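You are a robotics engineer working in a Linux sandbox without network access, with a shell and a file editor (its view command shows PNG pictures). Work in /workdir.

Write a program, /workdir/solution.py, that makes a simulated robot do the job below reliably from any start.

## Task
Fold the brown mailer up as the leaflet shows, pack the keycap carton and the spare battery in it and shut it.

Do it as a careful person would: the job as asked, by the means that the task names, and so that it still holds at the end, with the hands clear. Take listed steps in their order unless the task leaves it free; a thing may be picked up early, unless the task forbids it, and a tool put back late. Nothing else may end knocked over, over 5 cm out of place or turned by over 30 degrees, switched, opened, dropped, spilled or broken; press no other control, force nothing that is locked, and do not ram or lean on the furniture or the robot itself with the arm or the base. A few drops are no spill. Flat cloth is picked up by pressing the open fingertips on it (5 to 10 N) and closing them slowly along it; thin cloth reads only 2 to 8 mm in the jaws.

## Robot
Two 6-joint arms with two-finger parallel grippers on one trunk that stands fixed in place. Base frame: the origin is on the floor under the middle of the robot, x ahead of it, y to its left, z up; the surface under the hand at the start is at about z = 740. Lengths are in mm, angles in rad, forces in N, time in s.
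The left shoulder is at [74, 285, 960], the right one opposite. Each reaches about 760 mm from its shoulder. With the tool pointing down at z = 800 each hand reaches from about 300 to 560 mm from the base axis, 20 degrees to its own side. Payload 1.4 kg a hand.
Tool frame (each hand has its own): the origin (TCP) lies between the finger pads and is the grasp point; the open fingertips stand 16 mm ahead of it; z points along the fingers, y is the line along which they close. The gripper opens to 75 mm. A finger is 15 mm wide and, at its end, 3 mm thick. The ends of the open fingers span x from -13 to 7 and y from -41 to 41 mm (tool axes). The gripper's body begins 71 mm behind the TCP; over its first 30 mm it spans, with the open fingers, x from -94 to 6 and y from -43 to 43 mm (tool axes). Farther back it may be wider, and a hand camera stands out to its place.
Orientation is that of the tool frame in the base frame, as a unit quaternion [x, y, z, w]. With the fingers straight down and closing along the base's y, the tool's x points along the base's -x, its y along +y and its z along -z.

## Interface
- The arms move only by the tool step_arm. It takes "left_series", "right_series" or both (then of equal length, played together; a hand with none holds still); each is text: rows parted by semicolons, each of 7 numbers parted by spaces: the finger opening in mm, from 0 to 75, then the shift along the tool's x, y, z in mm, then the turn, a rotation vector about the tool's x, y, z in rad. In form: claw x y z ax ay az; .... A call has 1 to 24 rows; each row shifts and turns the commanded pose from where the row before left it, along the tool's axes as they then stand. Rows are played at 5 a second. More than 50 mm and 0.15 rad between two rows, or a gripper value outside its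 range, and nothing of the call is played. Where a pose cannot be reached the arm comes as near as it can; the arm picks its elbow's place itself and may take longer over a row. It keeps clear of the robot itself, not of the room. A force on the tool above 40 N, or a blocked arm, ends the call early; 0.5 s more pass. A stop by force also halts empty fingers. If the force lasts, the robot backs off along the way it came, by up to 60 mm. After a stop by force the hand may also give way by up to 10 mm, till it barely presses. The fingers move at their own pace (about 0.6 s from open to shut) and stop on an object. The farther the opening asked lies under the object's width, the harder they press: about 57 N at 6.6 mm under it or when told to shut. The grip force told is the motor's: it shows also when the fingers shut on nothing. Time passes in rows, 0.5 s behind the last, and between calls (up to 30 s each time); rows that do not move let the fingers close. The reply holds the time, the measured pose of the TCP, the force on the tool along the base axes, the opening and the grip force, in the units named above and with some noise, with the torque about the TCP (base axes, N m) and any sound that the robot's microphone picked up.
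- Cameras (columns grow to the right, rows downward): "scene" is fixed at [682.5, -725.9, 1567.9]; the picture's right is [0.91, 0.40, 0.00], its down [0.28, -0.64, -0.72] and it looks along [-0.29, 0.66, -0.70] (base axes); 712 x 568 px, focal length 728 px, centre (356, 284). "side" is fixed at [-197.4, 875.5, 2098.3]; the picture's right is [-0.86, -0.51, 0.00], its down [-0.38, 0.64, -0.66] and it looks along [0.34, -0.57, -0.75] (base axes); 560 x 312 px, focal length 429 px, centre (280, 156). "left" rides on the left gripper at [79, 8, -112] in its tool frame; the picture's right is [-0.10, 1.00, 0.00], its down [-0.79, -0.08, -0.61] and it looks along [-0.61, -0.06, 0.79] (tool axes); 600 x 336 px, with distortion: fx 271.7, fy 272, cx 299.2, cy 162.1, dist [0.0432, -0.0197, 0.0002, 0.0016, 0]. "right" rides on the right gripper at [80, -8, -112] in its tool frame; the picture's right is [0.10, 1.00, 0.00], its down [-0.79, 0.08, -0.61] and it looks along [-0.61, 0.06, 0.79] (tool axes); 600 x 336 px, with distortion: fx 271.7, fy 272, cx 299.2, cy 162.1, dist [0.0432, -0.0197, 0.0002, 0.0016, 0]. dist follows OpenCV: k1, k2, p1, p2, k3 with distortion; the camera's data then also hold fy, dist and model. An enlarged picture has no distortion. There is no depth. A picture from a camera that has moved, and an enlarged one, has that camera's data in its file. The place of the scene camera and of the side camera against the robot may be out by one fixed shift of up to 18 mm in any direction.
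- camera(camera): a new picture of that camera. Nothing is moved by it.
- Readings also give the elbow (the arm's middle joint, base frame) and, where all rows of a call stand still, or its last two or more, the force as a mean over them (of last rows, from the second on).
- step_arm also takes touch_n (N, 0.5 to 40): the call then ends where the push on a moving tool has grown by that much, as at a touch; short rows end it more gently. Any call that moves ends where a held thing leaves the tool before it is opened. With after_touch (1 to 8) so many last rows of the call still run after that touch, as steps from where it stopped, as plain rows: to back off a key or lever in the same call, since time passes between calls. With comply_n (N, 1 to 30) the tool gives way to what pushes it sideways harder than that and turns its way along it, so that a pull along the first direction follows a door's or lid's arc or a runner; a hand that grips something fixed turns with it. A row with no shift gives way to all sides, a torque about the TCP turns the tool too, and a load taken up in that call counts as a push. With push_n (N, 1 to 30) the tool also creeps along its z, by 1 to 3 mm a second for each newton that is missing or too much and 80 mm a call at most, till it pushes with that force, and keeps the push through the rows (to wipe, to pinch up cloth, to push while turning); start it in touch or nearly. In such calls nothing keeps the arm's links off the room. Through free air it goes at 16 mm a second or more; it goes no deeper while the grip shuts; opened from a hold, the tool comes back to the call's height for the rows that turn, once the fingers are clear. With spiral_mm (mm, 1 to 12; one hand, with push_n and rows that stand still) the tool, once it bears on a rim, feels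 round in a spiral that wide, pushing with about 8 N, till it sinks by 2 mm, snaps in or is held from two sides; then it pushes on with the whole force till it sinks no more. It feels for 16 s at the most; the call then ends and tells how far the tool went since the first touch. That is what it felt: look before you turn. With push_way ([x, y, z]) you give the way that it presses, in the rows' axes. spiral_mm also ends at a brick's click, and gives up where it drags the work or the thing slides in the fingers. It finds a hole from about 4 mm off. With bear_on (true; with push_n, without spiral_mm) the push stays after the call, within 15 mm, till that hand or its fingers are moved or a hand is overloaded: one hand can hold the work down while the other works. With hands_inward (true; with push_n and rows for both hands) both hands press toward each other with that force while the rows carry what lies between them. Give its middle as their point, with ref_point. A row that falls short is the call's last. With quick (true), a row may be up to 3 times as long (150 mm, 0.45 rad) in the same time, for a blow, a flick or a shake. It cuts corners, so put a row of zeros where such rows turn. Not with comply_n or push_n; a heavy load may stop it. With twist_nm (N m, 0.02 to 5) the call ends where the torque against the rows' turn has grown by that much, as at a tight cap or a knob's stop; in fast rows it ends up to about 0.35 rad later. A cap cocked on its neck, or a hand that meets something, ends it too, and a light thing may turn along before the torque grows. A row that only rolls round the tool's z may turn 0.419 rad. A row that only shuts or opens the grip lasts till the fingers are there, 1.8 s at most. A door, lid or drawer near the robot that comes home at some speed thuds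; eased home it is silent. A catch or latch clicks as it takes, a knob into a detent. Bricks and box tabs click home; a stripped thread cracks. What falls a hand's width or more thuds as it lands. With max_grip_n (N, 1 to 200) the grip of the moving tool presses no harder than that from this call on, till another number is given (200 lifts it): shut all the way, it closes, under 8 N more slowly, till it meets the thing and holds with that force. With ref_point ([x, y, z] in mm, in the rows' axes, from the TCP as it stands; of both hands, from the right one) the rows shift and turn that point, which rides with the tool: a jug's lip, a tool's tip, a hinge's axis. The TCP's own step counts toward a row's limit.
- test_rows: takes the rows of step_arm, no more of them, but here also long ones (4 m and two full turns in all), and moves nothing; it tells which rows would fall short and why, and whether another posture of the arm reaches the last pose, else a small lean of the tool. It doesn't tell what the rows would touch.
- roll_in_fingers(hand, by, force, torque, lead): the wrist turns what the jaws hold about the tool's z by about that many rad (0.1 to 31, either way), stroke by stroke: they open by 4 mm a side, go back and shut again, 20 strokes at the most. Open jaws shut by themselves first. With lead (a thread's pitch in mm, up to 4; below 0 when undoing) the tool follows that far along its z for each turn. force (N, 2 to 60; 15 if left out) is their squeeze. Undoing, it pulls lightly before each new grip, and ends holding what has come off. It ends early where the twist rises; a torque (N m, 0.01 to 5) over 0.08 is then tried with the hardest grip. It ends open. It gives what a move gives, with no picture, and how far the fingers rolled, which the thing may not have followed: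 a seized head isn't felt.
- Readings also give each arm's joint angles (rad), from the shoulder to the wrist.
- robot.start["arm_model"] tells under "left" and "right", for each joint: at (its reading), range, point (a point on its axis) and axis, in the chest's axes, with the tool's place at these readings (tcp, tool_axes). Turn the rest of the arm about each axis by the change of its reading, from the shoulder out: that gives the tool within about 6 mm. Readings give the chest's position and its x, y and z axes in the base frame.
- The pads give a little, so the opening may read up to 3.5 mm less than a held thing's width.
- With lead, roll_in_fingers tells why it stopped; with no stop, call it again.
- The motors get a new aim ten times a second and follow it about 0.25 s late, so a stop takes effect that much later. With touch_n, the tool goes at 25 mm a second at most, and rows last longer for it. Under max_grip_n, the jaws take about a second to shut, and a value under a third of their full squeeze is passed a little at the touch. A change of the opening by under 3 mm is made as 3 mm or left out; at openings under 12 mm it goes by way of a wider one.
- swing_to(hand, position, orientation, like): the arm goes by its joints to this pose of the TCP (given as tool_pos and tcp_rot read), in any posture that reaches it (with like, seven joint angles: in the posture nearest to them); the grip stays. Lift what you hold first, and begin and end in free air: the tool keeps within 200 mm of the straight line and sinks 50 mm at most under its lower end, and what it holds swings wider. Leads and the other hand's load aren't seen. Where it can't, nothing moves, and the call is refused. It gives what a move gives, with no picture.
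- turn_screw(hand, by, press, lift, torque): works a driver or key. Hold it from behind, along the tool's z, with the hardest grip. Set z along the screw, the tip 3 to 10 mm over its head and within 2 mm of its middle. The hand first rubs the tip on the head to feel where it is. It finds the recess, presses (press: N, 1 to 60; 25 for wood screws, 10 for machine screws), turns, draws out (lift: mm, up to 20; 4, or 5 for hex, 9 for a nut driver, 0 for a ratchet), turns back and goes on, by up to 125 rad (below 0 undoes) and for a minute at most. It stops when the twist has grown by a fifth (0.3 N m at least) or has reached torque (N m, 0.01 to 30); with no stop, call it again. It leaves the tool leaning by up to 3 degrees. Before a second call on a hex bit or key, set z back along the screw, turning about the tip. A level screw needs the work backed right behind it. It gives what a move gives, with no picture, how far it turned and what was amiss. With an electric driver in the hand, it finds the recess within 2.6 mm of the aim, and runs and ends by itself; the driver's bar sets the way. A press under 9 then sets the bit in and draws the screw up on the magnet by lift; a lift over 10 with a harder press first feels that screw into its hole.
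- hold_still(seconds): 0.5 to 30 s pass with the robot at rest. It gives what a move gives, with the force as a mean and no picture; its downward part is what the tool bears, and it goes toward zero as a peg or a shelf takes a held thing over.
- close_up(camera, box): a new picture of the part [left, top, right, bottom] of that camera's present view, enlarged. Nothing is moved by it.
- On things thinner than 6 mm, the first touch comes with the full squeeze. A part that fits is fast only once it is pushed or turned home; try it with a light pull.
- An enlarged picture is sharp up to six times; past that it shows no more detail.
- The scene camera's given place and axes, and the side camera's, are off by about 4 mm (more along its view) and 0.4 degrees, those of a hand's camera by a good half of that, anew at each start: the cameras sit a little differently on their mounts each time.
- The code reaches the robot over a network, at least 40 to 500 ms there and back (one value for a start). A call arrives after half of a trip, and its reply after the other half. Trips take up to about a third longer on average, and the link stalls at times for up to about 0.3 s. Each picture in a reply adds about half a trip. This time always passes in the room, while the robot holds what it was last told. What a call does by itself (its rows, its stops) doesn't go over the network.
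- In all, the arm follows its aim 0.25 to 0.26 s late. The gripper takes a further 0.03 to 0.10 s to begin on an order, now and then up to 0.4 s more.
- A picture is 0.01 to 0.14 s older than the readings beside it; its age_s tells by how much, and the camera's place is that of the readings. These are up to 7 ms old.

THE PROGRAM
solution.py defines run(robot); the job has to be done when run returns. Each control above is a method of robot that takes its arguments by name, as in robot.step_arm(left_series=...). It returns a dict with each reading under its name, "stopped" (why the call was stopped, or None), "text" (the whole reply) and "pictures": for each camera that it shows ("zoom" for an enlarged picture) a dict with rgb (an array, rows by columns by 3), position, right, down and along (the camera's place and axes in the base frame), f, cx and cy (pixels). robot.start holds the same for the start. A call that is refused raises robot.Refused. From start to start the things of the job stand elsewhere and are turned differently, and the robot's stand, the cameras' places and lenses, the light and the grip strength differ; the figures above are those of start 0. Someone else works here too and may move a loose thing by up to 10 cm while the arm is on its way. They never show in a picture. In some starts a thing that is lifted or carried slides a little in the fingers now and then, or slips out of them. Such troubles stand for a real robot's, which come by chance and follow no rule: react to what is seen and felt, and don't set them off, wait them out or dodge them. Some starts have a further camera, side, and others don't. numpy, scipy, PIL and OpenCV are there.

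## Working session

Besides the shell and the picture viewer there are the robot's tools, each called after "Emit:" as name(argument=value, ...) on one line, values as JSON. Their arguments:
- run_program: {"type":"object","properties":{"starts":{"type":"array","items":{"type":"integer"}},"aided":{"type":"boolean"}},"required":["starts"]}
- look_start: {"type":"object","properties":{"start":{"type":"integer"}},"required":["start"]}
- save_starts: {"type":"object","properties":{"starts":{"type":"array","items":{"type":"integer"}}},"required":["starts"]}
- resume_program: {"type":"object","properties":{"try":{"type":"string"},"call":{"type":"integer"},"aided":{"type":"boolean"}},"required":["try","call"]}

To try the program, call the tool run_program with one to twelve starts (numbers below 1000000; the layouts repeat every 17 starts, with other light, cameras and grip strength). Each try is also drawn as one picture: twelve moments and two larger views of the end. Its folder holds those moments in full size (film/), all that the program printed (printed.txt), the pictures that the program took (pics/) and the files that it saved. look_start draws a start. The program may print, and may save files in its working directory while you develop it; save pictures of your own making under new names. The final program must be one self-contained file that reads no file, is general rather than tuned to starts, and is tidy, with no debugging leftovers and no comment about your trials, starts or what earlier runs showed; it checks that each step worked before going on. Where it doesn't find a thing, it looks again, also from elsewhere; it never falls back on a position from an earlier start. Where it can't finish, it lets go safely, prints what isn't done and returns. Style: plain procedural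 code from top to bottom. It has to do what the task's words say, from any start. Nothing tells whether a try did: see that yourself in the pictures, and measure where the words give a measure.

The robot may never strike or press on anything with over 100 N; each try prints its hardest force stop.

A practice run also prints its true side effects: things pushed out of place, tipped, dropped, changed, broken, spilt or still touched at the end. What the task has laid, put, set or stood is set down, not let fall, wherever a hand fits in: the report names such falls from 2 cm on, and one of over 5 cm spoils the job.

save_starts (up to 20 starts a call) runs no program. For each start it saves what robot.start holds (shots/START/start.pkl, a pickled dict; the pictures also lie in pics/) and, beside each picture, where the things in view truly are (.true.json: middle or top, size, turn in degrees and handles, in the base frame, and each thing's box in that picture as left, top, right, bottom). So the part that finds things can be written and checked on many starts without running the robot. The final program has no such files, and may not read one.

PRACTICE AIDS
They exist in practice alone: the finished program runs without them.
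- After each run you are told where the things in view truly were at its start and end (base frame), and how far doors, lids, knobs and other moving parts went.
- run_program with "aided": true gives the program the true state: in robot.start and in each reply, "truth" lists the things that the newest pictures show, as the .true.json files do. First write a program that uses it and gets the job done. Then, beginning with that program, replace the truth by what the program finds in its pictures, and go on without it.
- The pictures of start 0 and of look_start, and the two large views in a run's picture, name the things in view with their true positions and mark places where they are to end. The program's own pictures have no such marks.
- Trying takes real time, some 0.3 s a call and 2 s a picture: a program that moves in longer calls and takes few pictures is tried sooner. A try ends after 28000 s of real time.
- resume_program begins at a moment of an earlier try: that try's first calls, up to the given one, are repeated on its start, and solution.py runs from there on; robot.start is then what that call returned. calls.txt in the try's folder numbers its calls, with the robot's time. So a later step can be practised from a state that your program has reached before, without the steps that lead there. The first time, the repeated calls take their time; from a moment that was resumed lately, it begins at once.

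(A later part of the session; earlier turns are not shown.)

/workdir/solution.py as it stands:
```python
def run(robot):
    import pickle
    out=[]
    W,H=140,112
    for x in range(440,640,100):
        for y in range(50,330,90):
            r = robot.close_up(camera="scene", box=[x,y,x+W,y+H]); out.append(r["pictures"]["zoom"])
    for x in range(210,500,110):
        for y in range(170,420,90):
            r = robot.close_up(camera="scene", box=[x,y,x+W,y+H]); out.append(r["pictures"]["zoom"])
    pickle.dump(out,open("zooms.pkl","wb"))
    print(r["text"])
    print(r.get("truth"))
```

Emit:
run_program(starts=[10], aided=true)

```text
start 10: the program ran to its end; ended at 10 s after 17 calls; force stops 0; side effects: none; picture: runs/003_start10/film.png
truly, at the start (base frame, mm): brown mailer middle [520.0, 129.0, 741.0], turned 13.0 degrees; keycap carton middle [558.0, -89.0, 748.0], turned 154.0 degrees; brown mailer inside top [519.0, 133.0, 743.0], turned 13.0 degrees; spare battery middle [177.0, 440.0, 749.0], turned 56.0 degrees; brown mailer left lid wing middle [384.0, 270.0, 741.0], turned to 0.0 degrees (shut 90.0, open 0.0); brown mailer left back ear middle [395.0, 185.0, 741.0], turned to 0.0 degrees (shut 90.0, open 0.0); brown mailer left inner wall middle [339.0, 87.0, 741.0], turned to 0.0 degrees (shut 90.0, open 0.0); brown mailer left wall top middle [371.0, 94.0, 741.0], turned to 0.0 degrees (shut 90.0, open 0.0); brown mailer left outer wall middle [404.0, 102.0, 741.0], turned to -0.0 degrees (shut 90.0, open 0.0); brown mailer lid middle [481.0, 292.0, 741.0], turned to -0.0 degrees (shut 90.0, open 0.0); brown mailer back wall middle [500.0, 212.0, 741.0], turned to -0.0 degrees (shut 90.0, open 0.0); brown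 mailer tuck flap middle [463.0, 369.0, 741.0], turned to -0.0 degrees (shut 90.0, open 0.0); brown mailer left front ear middle [433.0, 23.0, 741.0], turned to -0.0 degrees (shut 90.0, open 0.0); brown mailer right lid wing middle [578.0, 315.0, 741.0], turned to 0.0 degrees (shut 90.0, open 0.0); brown mailer right back ear middle [606.0, 235.0, 741.0], turned to 0.0 degrees (shut 90.0, open 0.0); brown mailer front wall middle [539.0, 47.0, 741.0], turned to 0.0 degrees (shut 90.0, open 0.0)
truly, at the end (base frame, mm): brown mailer middle [520.0, 129.0, 741.0], turned 13.0 degrees; keycap carton middle [558.0, -89.0, 748.0], turned 154.0 degrees; brown mailer inside top [519.0, 133.0, 743.0], turned 13.0 degrees; spare battery middle [177.0, 440.0, 749.0], turned 56.0 degrees; brown mailer left lid wing middle [384.0, 270.0, 741.0], turned to 0.0 degrees (shut 90.0, open 0.0); brown mailer left back ear middle [395.0, 185.0, 741.0], turned to 0.0 degrees (shut 90.0, open 0.0); brown mailer left inner wall middle [339.0, 87.0, 741.0], turned to 0.0 degrees (shut 90.0, open 0.0); brown mailer left wall top middle [371.0, 94.0, 741.0], turned to 0.0 degrees (shut 90.0, open 0.0); brown mailer left outer wall middle [404.0, 102.0, 741.0], turned to -0.0 degrees (shut 90.0, open 0.0); brown mailer lid middle [481.0, 292.0, 741.0], turned to -0.0 degrees (shut 90.0, open 0.0); brown mailer back wall middle [500.0, 212.0, 741.0], turned to -0.0 degrees (shut 90.0, open 0.0); brown mailer tuck flap middle [463.0, 369.0, 741.0], turned to -0.0 degrees (shut 90.0, open 0.0); brown mailer left front ear middle [433.0, 23.0, 741.0], turned to -0.0 degrees (shut 90.0, open 0.0); brown mailer right lid wing middle [578.0, 315.0, 741.0], turned to 0.0 degrees (shut 90.0, open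 0.0); brown mailer right back ear middle [606.0, 235.0, 741.0], turned to 0.0 degrees (shut 90.0, open 0.0); brown mailer front wall middle [539.0, 47.0, 741.0], turned to 0.0 degrees (shut 90.0, open 0.0)
truly, parts that move: brown mailer left lid wing turns from 90 (shut) to 0 (open) degrees: 0 at the start, 0 to 0 on the way, 0 at the end; brown mailer left back ear turns from 90 (shut) to 0 (open) degrees: 0 at the start, 0 to 0 on the way, 0 at the end; brown mailer left inner wall turns from 90 (shut) to 0 (open) degrees: 0 at the start, 0 to 0 on the way, 0 at the end; brown mailer left wall top turns from 90 (shut) to 0 (open) degrees: 0 at the start, 0 to 0 on the way, 0 at the end; brown mailer left outer wall turns from 90 (shut) to 0 (open) degrees: -0 at the start, -0 to -0 on the way, -0 at the end; brown mailer lid turns from 90 (shut) to 0 (open) degrees: -0 at the start, -0 to -0 on the way, -0 at the end; brown mailer back wall turns from 90 (shut) to 0 (open) degrees: -0 at the start, -0 to -0 on the way, -0 at the end; brown mailer tuck flap turns from 90 (shut) to 0 (open) degrees: -0 at the start, -0 to -0 on the way, -0 at the end
 {'name': 'brown mailer left lid wing', 'centre': [384.0, 270.0, 741.0], 'handles': [[361.0, 275.0, 741.0]], 'moves': 'turns', 'axis': [-0.23, 0.97, 0.0], 'pivot': [407.0, 273.0, 741.0], 'now': 0.0, 'shut_open': [90.0, 0.0]}, {'name': 'brown mailer left back ear', 'centre': [395.0, 185.0, 741.0], 'handles': [[378.0, 177.0, 741.0]], 'moves': 'turns', 'axis': [-0.23, 0.97, 0.0], 'pivot': [417.0, 193.0, 741.0], 'now': 0.0, 'shut_open': [90.0, 0.0]}, {'name': 'brown mailer left inner wall', 'centre': [339.0, 87.0, 741.0], 'handles': [[317.0, 81.0, 741.0]], 'moves': 'turns', 'axis': [-0.23, 0.97, 0.0], 'pivot': [368.0, 93.0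, 741.0], 'now': 0.0, 'shut_open': [90.0, 0.0]}, {'name': 'brown mailer left wall top', 'centre': [371.0, 94.0, 741.0], 'moves': 'turns', 'axis': [-0.23, 0.97, 0.0], 'pivot': [374.0, 95.0, 741.0], 'now': 0.0, 'shut_open': [90.0, 0.0]}, {'name': 'brown mailer left outer wall', 'centre': [404.0, 102.0, 741.0], 'moves': 'turns', 'axis': [-0.23, 0.97, 0.0], 'pivot': [434.0, 109.0, 741.0], 'now': -0.0, 'shut_open': [90.0, 0.0]}, {'name': 'brown mailer lid', 'centre': [481.0, 292.0, 741.0], 'moves': 'turns', 'axis': [0.97, 0.23, 0.0], 'pivot': [493.0, 241.0, 741.0], 'now': -0.0, 'shut_open': [90.0, 0.0]}, {'name': 'brown mailer back wall', 'centre': [500.0, 212.0, 741.0], 'moves': 'turns', 'axis': [0.97, 0.23, 0.0], 'pivot': [507.0, 182.0, 741.0], 'now': -0.0, 'shut_open': [90.0, 0.0]}, {'name': 'brown mailer tuck flap', 'centre': [463.0, 369.0, 741.0], 'handles': [[459.0, 388.0, 741.0]], 'moves': 'turns', 'axis': [0.97, 0.23, 0.0], 'pivot': [469.0, 343.0, 741.0], 'now': -0.0, 'shut_open': [90.0, 0.0]}, {'name': 'brown mailer left front ear', 'centre': [433.0, 23.0, 741.0], 'handles': [[414.0, 23.0, 741.0]], 'moves': 'turns', 'axis': [-0.23, 0.97, 0.0], 'pivot': [457.0, 27.0, 741.0], 'now': -0.0, 'shut_open': [90.0, 0.0]}, {'name': 'brown mailer right lid wing', 'centre': [578.0, 315.0, 741.0], 'handles': [[596.0, 331.0, 741.0]], 'moves': 'turns', 'axis': [0.23, -0.97, 0.0], 'pivot': [557.0, 308.0, 741.0], 'now': 0.0, 'shut_open': [90.0, 0.0]}, {'name': 'brown mailer right back ear', 'centre': [606.0, 235.0, 741.0], 'handles': [[625.0, 236.0, 741.0]], 'moves': 'turns', 'axis': [0.23, -0.97, 0.0], 'pivot': [583.0, 232.0, 741.0], 'now': 0.0, 'shut_open': [90.0, 0.0]}, {'name': 'brown mailer front wall', 'centre': [539.0, 47.0, 741.0], 'moves': 'turns', 'axis': [-0.97, -0.23, 0.0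], 'pivot': [532.0, 77.0, 741.0], 'now': 0.0, 'shut_open': [90.0, 0.0]}]
```

```bash
cd /workdir; ls runs/003_start10; mkdir -p tools; cat > tools/rect.py <<'E'
import pickle,cv2,numpy as np,json
z=pickle.load(open('runs/003_start10/zooms.pkl','rb'))
s=pickle.load(open('shots/10/start.pkl','rb'))
def proj(p,P):
    d=P-p['position']; zc=d@p['along']
    return p['cx']+p['f']*(d@p['right'])/zc, p['cy']+p['f']*(d@p['down'])/zc
def mosaic(P):
    u,v=proj(s['pictures']['scene'],P)
    out=cv2.remap(s['pictures']['scene']['rgb'],u.astype('f4'),v.astype('f4'),cv2.INTER_CUBIC)
    best=np.zeros(u.shape)
    for p in z:
        u,v=proj(p,P); h,w=p['rgb'].shape[:2]
        m=np.minimum(np.minimum(u,w-1-u),np.minimum(v,h-1-v))
        im=cv2.remap(p['rgb'],u.astype('f4'),v.astype('f4'),cv2.INTER_CUBIC)
        k=m>best; out[k]=im[k]; best[k]=m[k]
    return out[:,:,::-1].copy()
a=np.radians(13); ex=np.array([np.cos(a),np.sin(a),0]); ey=np.array([-np.sin(a),np.cos(a),0])
S=3
X,Y=np.meshgrid(np.arange(-240,240,1/S),np.arange(300,-140,-1/S))
P=np.array([520,129,743.])+X[...,None]*ex+Y[...,None]*ey
im=mosaic(P)
for x in range(-240,240,20): cv2.line(im,((x+240)*S,0),((x+240)*S,12),(0,0,255)); cv2.putText(im,str(x),((x+240)*S-10,25),0,.4,(0,0,255))
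for y in range(-140,300,20): cv2.line(im,(0,(300-y)*S),(12,(300-y)*S),(0,0,255)); cv2.putText(im,str(y),(14,(300-y)*S+4),0,.4,(0,0,255))
cv2.imwrite('pics/blank.png',im)
# leaflet by homography in scene px
src=np.float32([[531,55],[691,188],[563,326],[446,195]])
Hm=cv2.getPerspectiveTransform(np.float32([[0,0],[1400,0],[1400,1200],[0,1200]]),src)
X,Y=np.meshgrid(np.arange(1400),np.arange(1200))
q=np.stack([X,Y,np.ones_like(X)],-1)@Hm.T; q=q[...,:2]/q[...,2:]
p=s['pictures']['scene']
P=p['position']+p['along']*1000+((q[...,0]-p['cx'])/p['f']*1000)[...,None]*p['right']+((q[...,1]-p['cy'])/p['f']*1000)[...,None]*p['down']
cv2.imwrite('pics/leaflet.png',mosaic(P))
E
python3 tools/rect.py
```

```text
calls.txt
film
film.png
pics
printed.txt
solution.py
zooms.pkl
```

View /workdir/pics/leaflet.png

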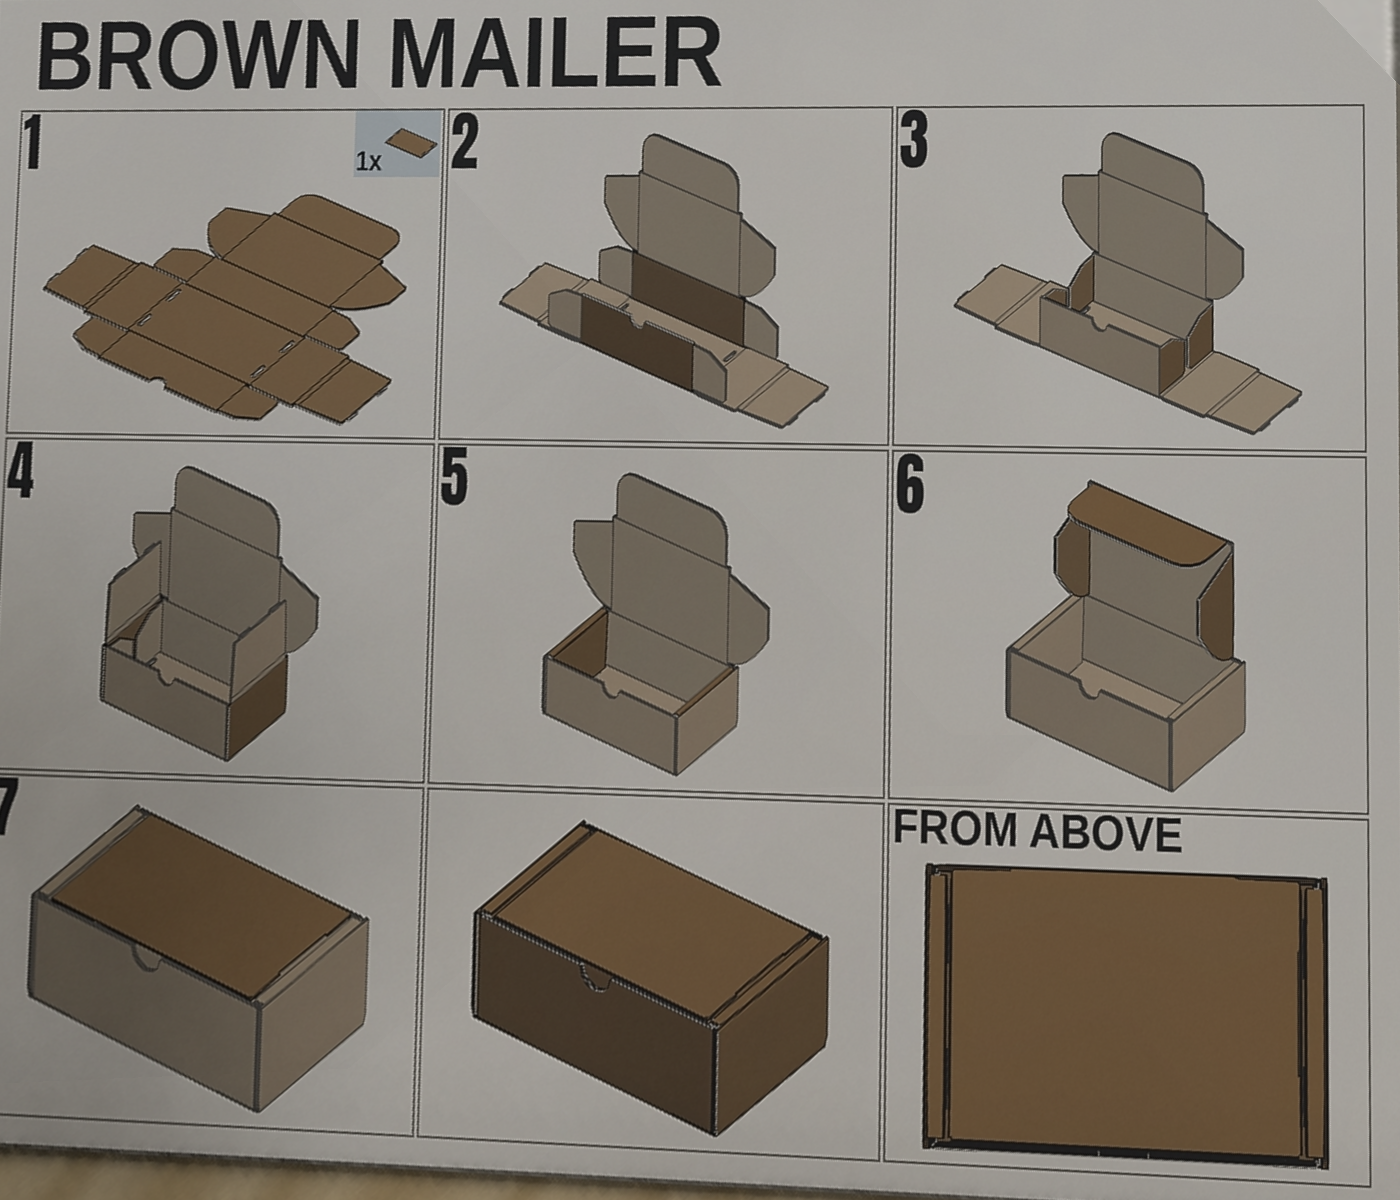

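View /workdir/pics/blank.png

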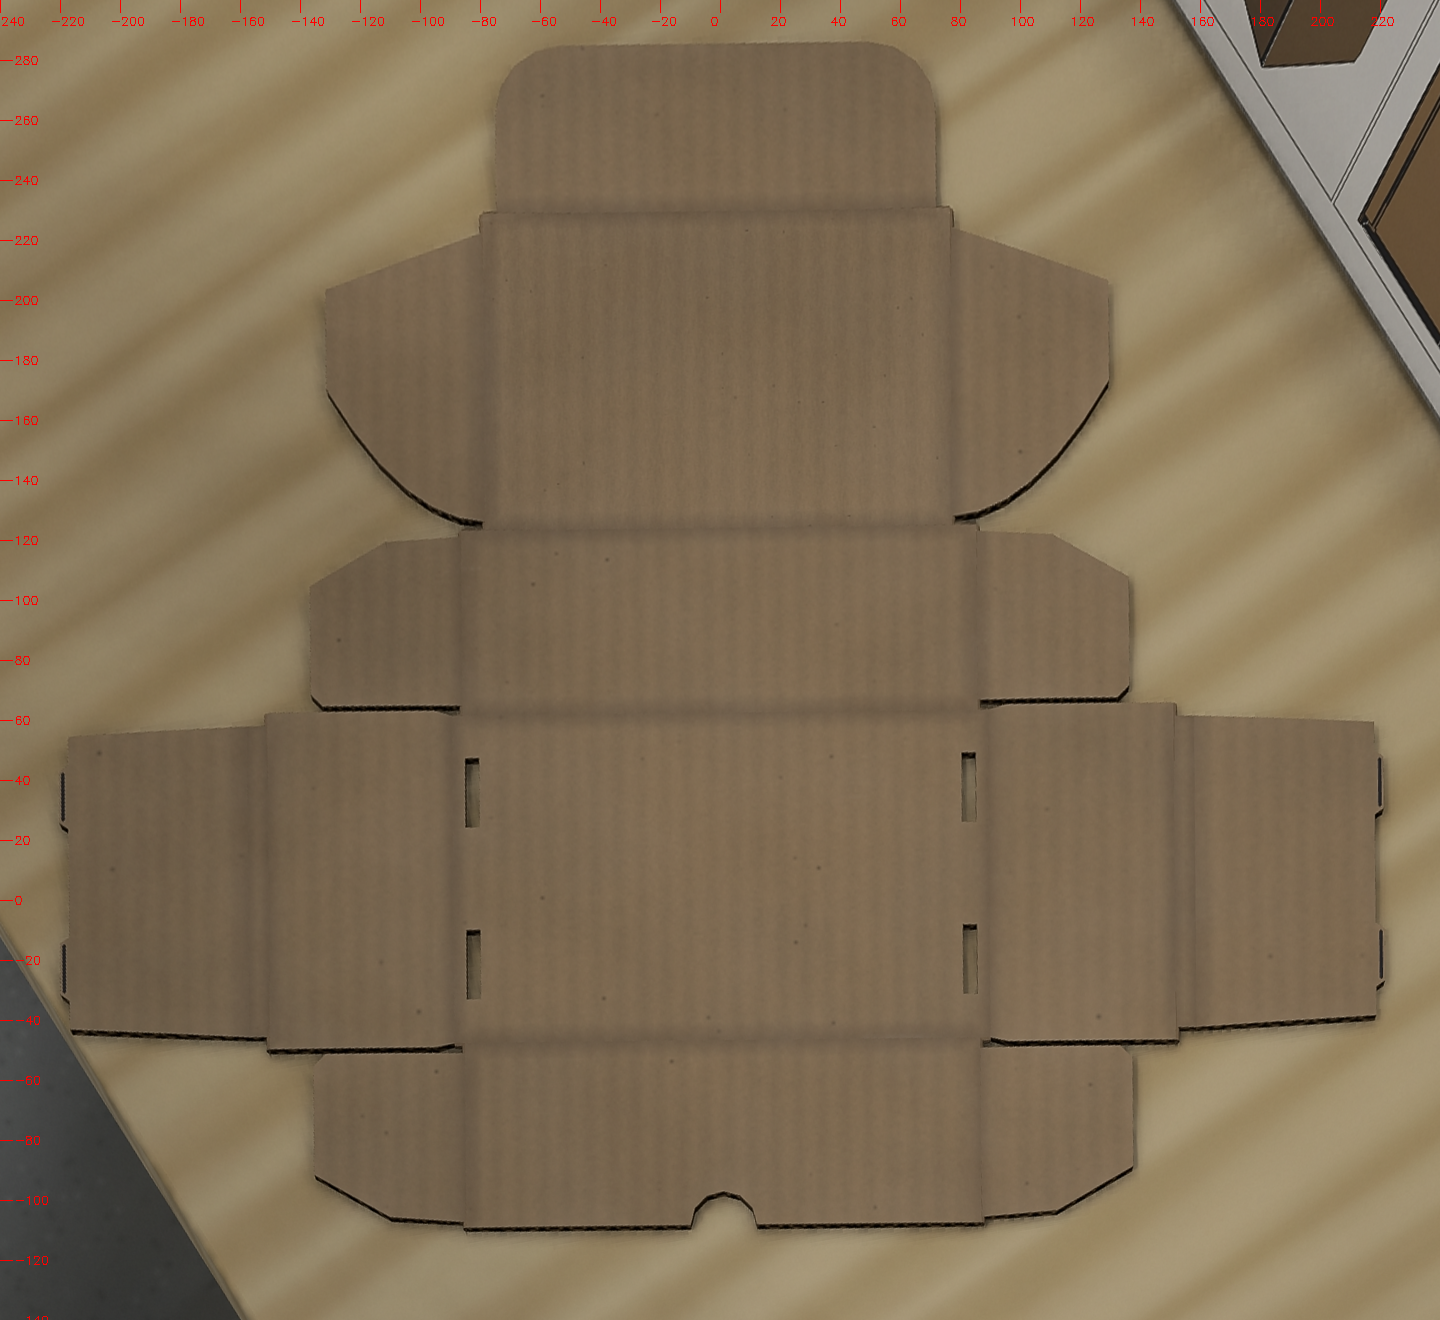

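```bash
cd /workdir; cat > tools/geo.py <<'E'
import json,glob,numpy as np,collections
acc=collections.defaultdict(list)
for i in range(17):
    th={}
    for f in glob.glob(f'shots/{i}/pics/*.true.json'):
        for t in json.load(open(f))['things']: th[t['name']]=t
    b=th['brown mailer']; c=np.array(b['centre']); a=np.radians(b['yaw'])
    # refine yaw
    num=[]
    R=np.array([[np.cos(a),np.sin(a),0],[-np.sin(a),np.cos(a),0],[0,0,1]])
    for n,t in th.items():
        if 'pivot' in t:
            acc[n].append(np.r_[(R@(np.array(t['pivot'])-c))[:2],(R@(np.array(t['centre'])-c))[:2],(R@(np.array(t['handles'][0])-c))[:2] if 'handles' in t else [0,0]])
    print(i,[n for n in th if 'mailer' not in n])
for n in sorted(acc): print(n,len(acc[n]),np.round(np.mean(acc[n],0),1),np.round(np.std(acc[n],0),1))
E
python3 tools/geo.py
cat > solution.py <<'E'
import time
def run(robot):
    def show(tag,r):
        print(tag, r["t"], r["left_tool_pos"], r["left_tcp_rot"], r["left_contact_force"], r["left_grip_width"], r["stopped"], list(r.get("pictures",{})))
    t=time.time()
    r=robot.step_arm(left_series="75 -40 0 0 0 0 0;75 -40 0 0 0 0 0"); show("fwd80",r); print(r["text"]); print(list(r)); print(time.time()-t)
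    for k in range(3):
        r=robot.step_arm(left_series="75 0 0 0 0 0 0"); show("zero",r)
    r=robot.step_arm(left_series="75 0 0 40 0 0 0;75 0 0 40 0 0 0"); show("down80",r)
    for k in range(3):
        r=robot.step_arm(left_series="75 0 0 0 0 0 0"); show("zero",r)
    for k in range(6):
        r=robot.step_arm(left_series="75 0 2 0 0 0 0"); show("y2",r)
    for k in range(6):
        r=robot.step_arm(left_series="75 0 0 -2 0 0 0"); show("up2",r)
    for k in range(6):
        r=robot.step_arm(left_series="75 0 0 2 0 0 0"); show("down2",r)
    r=robot.step_arm(left_series="0 0 0 0 0 0 0"); show("shut",r)
    r=robot.step_arm(left_series="0 0 0 40 0 0 0;0 0 0 40 0 0 0;0 0 0 40 0 0 0;0 0 0 20 0 0 0",touch_n=5); show("touch",r); print(r["text"])
    r=robot.step_arm(left_series="0 0 0 0 0 0 0;0 0 0 0 0 0 0;0 0 0 0 0 0 0"); show("zero",r); print(r["text"])
    for k in range(5):
        r=robot.step_arm(left_series="0 0 0 3 0 0 0"); show("down3",r)
    r=robot.step_arm(left_series="0 0 0 -50 0 0 0"); show("up",r)
    r=robot.test_rows(left_series="0 -600 0 0 0 0 0"); print(r["text"])
    r=robot.hold_still(seconds=1); print(r["text"])
    print(time.time()-t)
E
```

```text
0 ['keycap carton', 'spare battery']
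1 ['keycap carton', 'spare battery']
2 ['keycap carton', 'spare battery', 'test card']
3 ['keycap carton', 'spare battery']
4 ['keycap carton', 'spare battery']
5 ['keycap carton', 'spare battery', 'pass stamp']
6 ['keycap carton', 'spare battery']
7 ['keycap carton', 'spare battery']
8 ['keycap carton', 'spare battery']
9 ['keycap carton', 'spare battery', 'test card']
10 ['keycap carton', 'spare battery']
11 ['keycap carton', 'spare battery']
12 ['keycap carton', 'spare battery', 'test card', 'pass stamp']
13 ['keycap carton', 'spare battery']
14 ['keycap carton', 'spare battery']
15 ['keycap carton', 'spare battery']
16 ['keycap carton', 'spare battery']
brown mailer back wall 16 [-0.  54.2 -0.1 84.9  0.   0. ] [0.5 0.3 0.7 0.4 0.  0. ]
brown mailer front wall 14 [ -0.1 -53.7  -0.1 -84.    0.    0. ] [0.3 0.4 0.5 0.3 0.  0. ]
brown mailer left back ear 11 [ -85.    85.3 -108.9   83.1 -127.1   79.4] [0.7 0.4 0.6 0.4 0.5 0.6]
brown mailer left front ear 15 [ -84.8  -85.2 -108.7  -82.9 -126.9  -79.2] [0.5 0.4 0.5 0.5 0.6 0.5]
brown mailer left inner wall 13 [-156.1   -0.  -186.2   -0.  -208.2   -0. ] [0.4 0.8 0.4 0.9 0.4 1. ]
brown mailer left lid wing 9 [ -76.6  165.9  -99.1  168.1 -120.7  178.7] [0.9 0.4 0.9 0.3 0.8 0.5]
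brown mailer left outer wall 14 [-8.840e+01 -1.000e-01 -1.191e+02 -0.000e+00  0.000e+00  0.000e+00] [0.3 0.4 0.3 0.6 0.  0. ]
brown mailer left wall top 13 [-1.493e+02  1.000e-01 -1.527e+02  1.000e-01  0.000e+00  0.000e+00] [0.4 0.8 0.4 0.8 0.  0. ]
brown mailer lid 10 [1.000e-01 1.150e+02 2.000e-01 1.675e+02 0.000e+00 0.000e+00] [0.7 0.2 1.  0.3 0.  0. ]
brown mailer right back ear 13 [ 84.9  85.4 108.6  83.3 126.9  79.6] [0.7 0.6 0.6 0.8 0.6 0.8]
brown mailer right front ear 13 [ 84.7 -85.4 108.5 -83.  126.7 -79.2] [0.4 0.6 0.4 0.7 0.3 0.8]
brown mailer right inner wall 12 [156.    0.3 186.1   0.4 208.3   0.3] [0.4 0.9 0.3 1.2 0.4 1.3]
brown mailer right lid wing 8 [ 76.7 166.1  99.1 168.2 120.4 178.9] [0.8 0.4 0.8 0.3 1.  0.7]
brown mailer right outer wall 13 [8.820e+01 2.000e-01 1.189e+02 1.000e-01 0.000e+00 0.000e+00] [0.5 0.7 0.4 0.7 0.  0. ]
brown mailer right wall top 12 [149.3   0.4 152.9   0.3   0.    0. ] [0.4 0.9 0.3 0.9 0.  0. ]
brown mailer tuck flap 7 [-2.000e-01  2.199e+02 -0.000e+00  2.467e+02  0.000e+00  2.658e+02] [1.2 0.5 1.3 0.2 1.2 0.4]
```

Emit:
run_program(starts=[0])

```text
start 0: the program ran to its end; ended at 37 s after 37 calls; force stops 0; side effects: none; picture: runs/004_start0/film.png
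truly, at the start (base frame, mm): brown mailer middle [357.0, -96.0, 741.0], turned -88.0 degrees; keycap carton middle [335.0, -398.0, 748.0], turned -5.0 degrees; brown mailer inside top [361.0, -96.0, 743.0], turned -88.0 degrees; spare battery middle [322.0, 237.0, 749.0], turned -27.0 degrees; brown mailer left front ear middle [271.0, 10.0, 741.0], turned to -0.0 degrees (shut 90.0, open 0.0); brown mailer left outer wall middle [354.0, 23.0, 741.0], turned to -0.0 degrees (shut 90.0, open 0.0); brown mailer left wall top middle [353.0, 56.0, 741.0], turned to 0.0 degrees (shut 90.0, open 0.0); brown mailer left inner wall middle [352.0, 90.0, 741.0], turned to 0.0 degrees (shut 90.0, open 0.0); brown mailer front wall middle [273.0, -99.0, 741.0], turned to 0.0 degrees (shut 90.0, open 0.0); brown mailer left back ear middle [437.0, 15.0, 741.0], turned to 0.0 degrees (shut 90.0, open 0.0); brown mailer back wall middle [442.0, -94.0, 741.0], turned to -0.0 degrees (shut 90.0, open 0.0); brown mailer right front ear middle [277.0, -207.0, 741.0], turned to -0.0 degrees (shut 90.0, open 0.0); brown mailer left lid wing middle [522.0, 8.0, 741.0], turned to 0.0 degrees (shut 90.0, open 0.0); brown mailer right outer wall middle [360.0, -215.0, 741.0], turned to -0.0 degrees (shut 90.0, open 0.0); brown mailer lid middle [524.0, -92.0, 741.0], turned to -0.0 degrees (shut 90.0, open 0.0); brown mailer right back ear middle [443.0, -203.0, 741.0], turned to 0.0 degrees (shut 90.0, open 0.0)
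truly, at the end (base frame, mm): brown mailer middle [357.0, -96.0, 742.0], turned -88.0 degrees; keycap carton middle [335.0, -398.0, 748.0], turned -5.0 degrees; brown mailer inside top [361.0, -96.0, 743.0], turned -88.0 degrees; spare battery middle [322.0, 237.0, 749.0], turned -27.0 degrees; brown mailer left outer wall middle [354.0, 23.0, 741.0], turned to -0.0 degrees (shut 90.0, open 0.0); brown mailer left wall top middle [353.0, 56.0, 742.0], turned to 0.1 degrees (shut 90.0, open 0.0); brown mailer left inner wall middle [352.0, 90.0, 742.0], turned to -0.0 degrees (shut 90.0, open 0.0); brown mailer left front ear middle [271.0, 10.0, 742.0], turned to 0.0 degrees (shut 90.0, open 0.0); brown mailer left back ear middle [437.0, 15.0, 742.0], turned to 0.0 degrees (shut 90.0, open 0.0); brown mailer front wall middle [273.0, -99.0, 742.0], turned to 0.0 degrees (shut 90.0, open 0.0); brown mailer back wall middle [442.0, -94.0, 742.0], turned to 0.0 degrees (shut 90.0, open 0.0); brown mailer left lid wing middle [522.0, 8.0, 742.0], turned to 0.0 degrees (shut 90.0, open 0.0); brown mailer lid middle [524.0, -92.0, 741.0], turned to -0.0 degrees (shut 90.0, open 0.0); brown mailer right outer wall middle [360.0, -215.0, 741.0], turned to 0.0 degrees (shut 90.0, open 0.0); brown mailer right front ear middle [277.0, -207.0, 742.0], turned to -0.0 degrees (shut 90.0, open 0.0); brown mailer right back ear middle [443.0, -203.0, 741.0], turned to -0.0 degrees (shut 90.0, open 0.0)
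truly, parts that move: brown mailer left front ear turns from 90 (shut) to 0 (open) degrees: -0 at the start, -0 to -0 on the way, 0 at the end; brown mailer left outer wall turns from 90 (shut) to 0 (open) degrees: -0 at the start, -0 to -0 on the way, -0 at the end; brown mailer left wall top turns from 90 (shut) to 0 (open) degrees: 0 at the start, 0 to 0.1 on the way, 0.1 at the end; brown mailer left inner wall turns from 90 (shut) to 0 (open) degrees: 0 at the start, 0 to 0 on the way, -0 at the end; brown mailer front wall turns from 90 (shut) to 0 (open) degrees: 0 at the start, 0 to 0 on the way, 0 at the end; brown mailer left back ear turns from 90 (shut) to 0 (open) degrees: 0 at the start, 0 to 0 on the way, 0 at the end; brown mailer back wall turns from 90 (shut) to 0 (open) degrees: -0 at the start, -0 to -0 on the way, 0 at the end; brown mailer right front ear turns from 90 (shut) to 0 (open) degrees: -0 at the start, -0 to -0 on the way, -0 at the end
ar along as the tool got
zero 30.3 [356.1, 30.7, 760.8] [0.002, 1.0, -0.003, 0.011] [0.4, -0.2, 0.1] 0.0 None []
t: 30.3
left_tool_pos: [356.1, 30.7, 760.8]
left_tcp_rot: [0.002, 1.0, -0.003, 0.011]
left_contact_force: [0.4, -0.2, 0.1]
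left_mean force: [-0.05, -0.07, 0.65]
left_wrist_torque: [0.0, -0.06, -0.01]
left_grip_width: 0.0
left_gripper_force: 43.8
left_joint angles: [0.674, 0.836, 0.0, 1.541, 0.744, 1.58, 0.668]
left_elbow: [229.0, 165.0, 1137.0]
right_tool_pos: [261.9, -584.4, 952.7]
right_tcp_rot: [0.002, 1.0, -0.007, -0.002]
right_contact_force: [0.6, -0.6, 0.7]
right_mean force: [-0.13, -0.29, -0.05]
right_wrist_torque: [0.02, 0.01, -0.01]
right_grip_width: 75.0
right_gripper_force: 0.1
right_joint angles: [-0.853, 0.398, 0.0, 1.456, 1.281, 1.583, -0.85]
right_elbow: [140.1, -392.0, 1203.0]
left joints allow a turn about the tool's z of: [2.793, -1.396]
chest position: [0.1, -0.0, 960.1]
chest axes: [[1.0, 0.0, 0.0], [0.0, 1.0, 0.0], [0.0, 0.0, 1.0]]
down3 31.2 [356.2, 30.7, 760.7] [0.002, 1.0, -0.003, 0.011] [0.3, -1.0, 2.4] 0.0 None []
down3 32.0 [356.1, 30.6, 760.5] [0.002, 1.0, -0.003, 0.011] [0.6, 0.3, 2.8] 0.0 None []
down3 32.8 [356.4, 30.9, 760.4] [0.002, 1.0, -0.003, 0.011] [0.5, -1.6, 3.4] 0.0 None []
down3 33.6 [356.1, 30.7, 760.1] [0.002, 1.0, -0.003, 0.011] [-1.5, 1.0, 4.8] 0.0 None []
down3 34.5 [356.4, 30.9, 760.1] [0.002, 1.0, -0.003, 0.011] [-0.2, 0.5, 6.4] 0.0 None []
up 35.3 [348.5, 36.7, 783.0] [0.003, 1.0, 0.007, -0.003] [-1.4, 0.5, -1.7] 0.0 None []
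left hand would fall short: row 1 (row 1: the arm can't take that pose from this posture; short by 478.0 mm and 0.0 rad; no clear posture reaches the last pose from here)
t: 37.1
left_tool_pos: [349.3, 35.8, 783.6]
left_tcp_rot: [0.003, 1.0, 0.006, -0.001]
left_contact_force: [0.4, -1.3, -2.1]
left_mean force: [0.52, -0.38, -1.96]
left_wrist_torque: [-0.01, -0.02, 0.0]
left_grip_width: 0.0
left_gripper_force: 43.3
left_joint angles: [0.674, 0.787, 0.0, 1.531, 0.833, 1.58, 0.668]
left_elbow: [221.9, 171.0, 1146.1]
right_tool_pos: [261.9, -584.4, 952.7]
right_tcp_rot: [0.002, 1.0, -0.007, -0.002]
right_contact_force: [0.1, -0.7, -0.3]
right_mean force: [0.18, -0.21, 0.23]
right_wrist_torque: [0.02, 0.01, -0.02]
right_grip_width: 75.0
right_gripper_force: 0.0
right_joint angles: [-0.853, 0.398, 0.0, 1.456, 1.281, 1.583, -0.85]
right_elbow: [140.1, -392.0, 1203.0]
chest position: [0.1, -0.0, 960.1]
chest axes: [[1.0, 0.0, 0.0], [0.0, 1.0, 0.0], [0.0, 0.0, 1.0]]
23.411550521850586
```

```bash
cd /workdir; cat runs/*_start0/printed.txt | grep -v ^right_; ls runs/*_start0/pics | head
```

```text
fwd80 1.0 [350.8, 22.6, 955.3] [0.001, 1.0, -0.002, 0.009] [-5.7, 4.6, -2.9] 75.0 None []
t: 1.0
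left_tool_pos: [350.8, 22.6, 955.3]
left_tcp_rot: [0.001, 1.0, -0.002, 0.009]
left_contact_force: [-5.7, 4.6, -2.9]
left_wrist_torque: [-0.04, -0.04, 0.04]
left_grip_width: 75.0
left_gripper_force: 0.0
left_joint angles: [0.695, 0.653, 0.0, 1.052, 1.421, 1.578, 0.693]
left_elbow: [198.9, 184.1, 1169.9]
left joints allow a turn about the tool's z of: [2.793, -1.396]
chest position: [0.1, -0.0, 960.1]
chest axes: [[1.0, 0.0, 0.0], [0.0, 1.0, 0.0], [0.0, 0.0, 1.0]]
['stopped', 'text', 't', 'left_tool_pos', 'left_tcp_rot', 'left_contact_force', 'left_wrist_torque', 'left_grip_width', 'left_gripper_force', 'left_joint angles', 'left_elbow', 'right_tool_pos', 'right_tcp_rot', 'right_contact_force', 'right_wrist_torque', 'right_grip_width', 'right_gripper_force', 'right_joint angles', 'right_elbow', "left joints allow a turn about the tool's z of", 'chest position', 'chest axes', 'pictures']
0.5943393707275391
zero 1.9 [351.4, 22.6, 955.4] [0.001, 1.0, -0.003, 0.009] [-5.6, 3.3, -2.5] 75.0 None []
zero 2.7 [351.4, 22.5, 955.5] [0.001, 1.0, -0.003, 0.01] [-4.3, 4.1, -1.9] 75.0 None []
zero 3.5 [351.5, 22.5, 955.5] [0.001, 1.0, -0.003, 0.01] [-5.4, 4.3, -1.8] 75.0 None []
down80 4.5 [356.1, 19.4, 879.3] [0.002, 1.0, -0.005, 0.012] [0.6, -2.6, 1.6] 75.0 None []
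zero 5.4 [356.1, 19.4, 879.0] [0.002, 1.0, -0.005, 0.012] [0.6, -1.3, 1.4] 75.0 None []
zero 6.2 [356.0, 19.5, 878.9] [0.002, 1.0, -0.005, 0.012] [1.6, -0.9, 1.5] 75.0 None []
zero 7.0 [356.0, 19.5, 878.8] [0.001, 1.0, -0.004, 0.012] [0.1, -0.8, 1.9] 75.0 None []
y2 7.9 [355.2, 22.3, 876.8] [0.002, 1.0, -0.002, 0.009] [-0.1, -0.4, 1.9] 75.0 None []
y2 8.7 [354.6, 23.6, 874.9] [0.002, 1.0, -0.001, 0.007] [1.0, -1.5, 1.6] 75.0 None []
y2 9.5 [353.8, 26.8, 872.6] [0.002, 1.0, 0.002, 0.004] [1.8, -2.3, 1.1] 75.0 None []
y2 10.3 [352.9, 29.2, 869.8] [0.002, 1.0, 0.004, 0.002] [-0.7, -1.0, -0.8] 75.0 None []
y2 11.2 [352.8, 31.3, 868.1] [0.002, 1.0, 0.005, 0.0] [-0.1, -0.7, -1.0] 75.0 None []
y2 12.1 [352.2, 32.8, 868.8] [0.002, 1.0, 0.004, 0.001] [-0.1, -1.2, -0.3] 75.0 None []
up2 12.9 [352.4, 32.9, 870.4] [0.002, 1.0, 0.004, 0.002] [2.8, -3.1, -0.3] 75.0 None []
up2 13.7 [352.2, 33.1, 870.8] [0.002, 1.0, 0.004, 0.002] [1.7, -1.9, -1.5] 75.0 None []
up2 14.5 [351.4, 33.7, 872.8] [0.002, 1.0, 0.004, 0.001] [-0.4, -0.8, -1.2] 75.0 None []
up2 15.4 [350.5, 34.8, 873.2] [0.002, 1.0, 0.006, -0.002] [-3.3, 1.4, -1.7] 75.0 None []
up2 16.2 [350.7, 34.6, 875.4] [0.002, 1.0, 0.006, -0.001] [1.7, -2.1, -1.2] 75.0 None []
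up2 17.0 [349.8, 35.4, 877.4] [0.002, 1.0, 0.007, -0.002] [0.8, -2.0, -2.3] 75.0 None []
down2 17.9 [350.2, 35.2, 877.2] [0.002, 1.0, 0.006, -0.001] [3.6, -2.6, -0.8] 75.0 None []
down2 18.7 [350.5, 35.6, 877.2] [0.002, 1.0, 0.006, -0.002] [1.3, -1.1, -1.2] 75.0 None []
down2 19.5 [351.6, 34.9, 876.9] [0.002, 1.0, 0.004, 0.001] [1.0, -2.0, -0.3] 75.0 None []
down2 20.3 [353.0, 34.5, 876.7] [0.002, 1.0, 0.003, 0.003] [1.6, -3.1, -0.1] 75.0 None []
down2 21.2 [353.2, 33.4, 876.7] [0.002, 1.0, 0.002, 0.004] [4.6, -3.2, 1.4] 75.0 None []
down2 22.0 [354.1, 33.4, 874.4] [0.002, 1.0, 0.001, 0.006] [2.4, -1.8, 0.5] 75.0 None []
shut 23.2 [354.1, 33.5, 874.3] [0.002, 1.0, 0.001, 0.006] [0.4, -1.0, 0.5] 0.0 None []
touch 29.1 [356.1, 30.7, 760.8] [0.002, 1.0, -0.003, 0.011] [-0.4, -0.2, 1.0] 0.0 stopped in row 4 (left hand): the force on the tool changed by as much as was asked; the commanded pose now lies on the row's line, as far along as the tool got []
t: 29.1
left_tool_pos: [356.1, 30.7, 760.8]
left_tcp_rot: [0.002, 1.0, -0.003, 0.011]
left_contact_force: [-0.4, -0.2, 1.0]
left_wrist_torque: [0.0, -0.05, 0.01]
left_grip_width: 0.0
left_gripper_force: 43.2
left_joint angles: [0.674, 0.836, 0.0, 1.541, 0.744, 1.58, 0.668]
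left_elbow: [229.0, 165.0, 1137.0]
left joints allow a turn about the tool's z of: [2.793, -1.396]
chest position: [0.1, -0.0, 960.1]
chest axes: [[1.0, 0.0, 0.0], [0.0, 1.0, 0.0], [0.0, 0.0, 1.0]]
stopped in row 4 (left hand): the force on the tool changed by as much as was asked; the commanded pose now lies on the row's line, as far along as the tool got
zero 30.3 [356.1, 30.7, 760.8] [0.002, 1.0, -0.003, 0.011] [0.4, -0.2, 0.1] 0.0 None []
t: 30.3
left_tool_pos: [356.1, 30.7, 760.8]
left_tcp_rot: [0.002, 1.0, -0.003, 0.011]
left_contact_force: [0.4, -0.2, 0.1]
left_mean force: [-0.05, -0.07, 0.65]
left_wrist_torque: [0.0, -0.06, -0.01]
left_grip_width: 0.0
left_gripper_force: 43.8
left_joint angles: [0.674, 0.836, 0.0, 1.541, 0.744, 1.58, 0.668]
left_elbow: [229.0, 165.0, 1137.0]
left joints allow a turn about the tool's z of: [2.793, -1.396]
chest position: [0.1, -0.0, 960.1]
chest axes: [[1.0, 0.0, 0.0], [0.0, 1.0, 0.0], [0.0, 0.0, 1.0]]
down3 31.2 [356.2, 30.7, 760.7] [0.002, 1.0, -0.003, 0.011] [0.3, -1.0, 2.4] 0.0 None []
down3 32.0 [356.1, 30.6, 760.5] [0.002, 1.0, -0.003, 0.011] [0.6, 0.3, 2.8] 0.0 None []
down3 32.8 [356.4, 30.9, 760.4] [0.002, 1.0, -0.003, 0.011] [0.5, -1.6, 3.4] 0.0 None []
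down3 33.6 [356.1, 30.7, 760.1] [0.002, 1.0, -0.003, 0.011] [-1.5, 1.0, 4.8] 0.0 None []
down3 34.5 [356.4, 30.9, 760.1] [0.002, 1.0, -0.003, 0.011] [-0.2, 0.5, 6.4] 0.0 None []
up 35.3 [348.5, 36.7, 783.0] [0.003, 1.0, 0.007, -0.003] [-1.4, 0.5, -1.7] 0.0 None []
left hand would fall short: row 1 (row 1: the arm can't take that pose from this posture; short by 478.0 mm and 0.0 rad; no clear posture reaches the last pose from here)
t: 37.1
left_tool_pos: [349.3, 35.8, 783.6]
left_tcp_rot: [0.003, 1.0, 0.006, -0.001]
left_contact_force: [0.4, -1.3, -2.1]
left_mean force: [0.52, -0.38, -1.96]
left_wrist_torque: [-0.01, -0.02, 0.0]
left_grip_width: 0.0
left_gripper_force: 43.3
left_joint angles: [0.674, 0.787, 0.0, 1.531, 0.833, 1.58, 0.668]
left_elbow: [221.9, 171.0, 1146.1]
chest position: [0.1, -0.0, 960.1]
chest axes: [[1.0, 0.0, 0.0], [0.0, 1.0, 0.0], [0.0, 0.0, 1.0]]
23.411550521850586
000_left.json
000_left.png
000_right.json
000_right.png
000_scene.json
000_scene.png
000_side.json
000_side.png
```

```bash
cd /workdir; mkdir -p dev; cat > dev/lib0.py <<'E'
import numpy as np, pickle, time
from scipy.spatial.transform import Rotation as Rot
np.set_printoptions(precision=1, suppress=True, linewidth=200)
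J = [0, 1, 3, 4, 5, 6]
HANDS = ("left", "right")
S = {"cmd": {}, "grip": {}, "log": []}
def unit(v):
    v = np.asarray(v, float); return v / np.linalg.norm(v)
def rot(v):
    v = np.asarray(v, float); a = np.linalg.norm(v)
    if a < 1e-12: return np.eye(3)
    x, y, z = v / a
    K = np.array([[0, -z, y], [z, 0, -x], [-y, x, 0]])
    return np.eye(3) + np.sin(a) * K + (1 - np.cos(a)) * K @ K
def rotvec(R): return Rot.from_matrix(R).as_rotvec()
def frame(z, x=None, y=None):
    z = unit(z)
    if x is not None:
        x = unit(np.asarray(x, float) - z * np.dot(x, z)); y = np.cross(z, x)
    else:
        y = unit(np.asarray(y, float) - z * np.dot(y, z)); x = np.cross(y, z)
    return np.column_stack([x, y, z])
def load_arms(start):
    S["arm"] = {}
    for h in HANDS:
        m = start["arm_model"][h]; c = np.array(start["chest position"])
        A = np.array(m["tool_axes"]).T
        u, _, v = np.linalg.svd(A)
        S["arm"][h] = dict(at=np.array(m["at"])[J], lim=np.array(m["range"])[J], pt=np.array(m["point"])[J] + c,
                           ax=np.array([unit(m["axis"][j]) for j in J]), p=np.array(m["tcp"]) + c, R=u @ v)
def fk(h, q, full=False):
    a = S["arm"][h]; R = np.eye(3); t = np.zeros(3); pts = []; axs = []
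    for i in range(6):
        pts.append(R @ a["pt"][i] + t); axs.append(R @ a["ax"][i])
        Q = rot(a["ax"][i] * (q[i] - a["at"][i]))
        t = t + R @ (a["pt"][i] - Q @ a["pt"][i]); R = R @ Q
    p = R @ a["p"] + t
    if full: return p, R @ a["R"], np.array(pts), np.array(axs)
    return p, R @ a["R"]
def ik(h, p, R, q0, n=40):
    q = np.array(q0, float); lim = S["arm"][h]["lim"]
    for _ in range(n):
        pp, RR, pts, axs = fk(h, q, True)
        e = np.r_[p - pp, 200 * rotvec(R @ RR.T)]
        if np.linalg.norm(e) < 0.02: break
        Jm = np.vstack([np.cross(axs, pp - pts).T, 200 * axs.T])
        d = np.linalg.solve(Jm.T @ Jm + 20 * np.eye(6), Jm.T @ e)
        q = np.clip(q + d * min(1, 0.5 / max(np.abs(d).max(), 1e-9)), lim[:, 0], lim[:, 1])
    return q, np.linalg.norm(e)
def take(r):
    S["r"] = {**S.get("r", {}), **r}; return r
def pose(h):
    r = S["r"]; return np.array(r[h + "_tool_pos"]), Rot.from_quat(r[h + "_tcp_rot"]).as_matrix()
def joints(h): return np.array(S["r"][h + "_joint angles"])[J]
def begin(robot):
    S["robot"] = robot; take(robot.start)
    if "arm_model" in robot.start: load_arms(robot.start)
    for h in HANDS: S["cmd"][h] = pose(h); S["grip"][h] = 75.0
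def line(a, b, mm=40, rad=0.12, n=None):
    v = rotvec(b[1] @ a[1].T)
    n = n or int(max(1, np.ceil(np.linalg.norm(b[0] - a[0]) / mm), np.ceil(np.linalg.norm(v) / rad)))
    return [(a[0] + (b[0] - a[0]) * k / n, rot(v * k / n) @ a[1]) for k in range(1, n + 1)]
def play(paths, **kw):
    n = max(len(p) for p in paths.values())
    for s in range(0, n, 24):
        args = {}
        for h, path in paths.items():
            rows = []
            for k in range(s, min(n, s + 24)):
                w = path[min(k, len(path) - 1)]; p0, R0 = S["cmd"][h]
                if len(w) > 2: S["grip"][h] = w[2]
                d = R0.T @ (w[0] - p0); v = rotvec(R0.T @ w[1])
                rows.append("%.1f %.3f %.3f %.3f %.5f %.5f %.5f" % (S["grip"][h], *d, *v))
                S["cmd"][h] = (w[0], w[1])
            args[h + "_series"] = ";".join(rows)
        r = take(S["robot"].step_arm(**args, **kw))
        if r["stopped"]:
            print("STOP", r["stopped"])
            for h in paths: S["cmd"][h] = pose(h)
            return False
    return True
def go(h, p, R, g=None, mm=40, rad=0.12, **kw):
    if g is not None: S["grip"][h] = g
    return play({h: line(S["cmd"][h], (np.array(p, float), R), mm, rad)}, **kw)
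def project(pic, P):
    d = np.asarray(P, float) - pic["position"]; z = d @ pic["along"]
    x = d @ pic["right"] / z; y = d @ pic["down"] / z
    if "dist" in pic:
        k1, k2, p1, p2, k3 = pic["dist"]; r2 = x * x + y * y; s = 1 + r2 * (k1 + r2 * (k2 + r2 * k3))
        x, y = x * s + 2 * p1 * x * y + p2 * (r2 + 2 * x * x), y * s + p1 * (r2 + 2 * y * y) + 2 * p2 * x * y
    return np.stack([pic["cx"] + pic["f"] * x, pic["cy"] + pic.get("fy", pic["f"]) * y], -1)
def zoom_at(cam, P, half):
    pic = S["robot"].start["pictures"][cam]; u, v = project(pic, P)
    H, W = pic["rgb"].shape[:2]; s = half * pic["f"] / np.dot(np.asarray(P) - pic["position"], pic["along"])
    w, hh = s * W / H, s
    u = np.clip(u, w, W - w); v = np.clip(v, hh, H - hh)
    r = S["robot"].close_up(camera=cam, box=[float(u - w), float(v - hh), float(u + w), float(v + hh)])
    return r["pictures"]["zoom"]
E
cat > dev/e1.py <<'E'
def run(robot):
    begin(robot); out = []
    cam = robot.start["pictures"]["scene"]["position"]
    h = "right"; P = np.array([430., -300, 1000])
    v = unit(cam - P); z = unit(np.cross([0, 0, 1], v))
    go("left", [300, 300, 960], frame([0,0,-1], [-1,0,0]))
    for R in (frame(z, x=v), frame(z, y=v), frame(z, y=-v)):
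        q, e = ik(h, P, R, joints(h)); print(np.round(q, 2).tolist(), e)
        if e > 1: continue
        for g in (75, 0):
            go(h, P, R, g); play({h: [S["cmd"][h]] * 3})
            p, Rm = pose(h)
            out.append((p, Rm, g, zoom_at("scene", p - 30 * Rm[:, 2]-20*Rm[:,0], 80), zoom_at("scene", p - 90 * Rm[:, 2], 170)))
    pickle.dump(out, open("grip.pkl", "wb"))
    # lag log
    D = frame([0,0,-1], [-1,0,0]); rng = np.random.default_rng(0); log = []
    for h, c in (("right", [380, -250, 900]), ("left", [380, 250, 900])):
        go(h, c, D, 75)
    for k in range(40):
        paths = {}
        for h, c in (("right", [380, -250, 900]), ("left", [380, 250, 900])):
            paths[h] = line(S["cmd"][h], (c + rng.uniform(-60, 60, 3), rot(rng.uniform(-.3, .3, 3)) @ D), 30 if k % 2 else 10)
        q0 = {h: joints(h) for h in HANDS}
        play(paths)
        for h in HANDS:
            qc, e = ik(h, *S["cmd"][h], joints(h)); qp, _ = ik(h, *paths[h][-2], joints(h))
            log.append((h, qc, qp, joints(h), pose(h), e))
    pickle.dump(log, open("lag.pkl", "wb"))
E
cat dev/lib0.py dev/e1.py > solution.py
```

```text
(no output)
```

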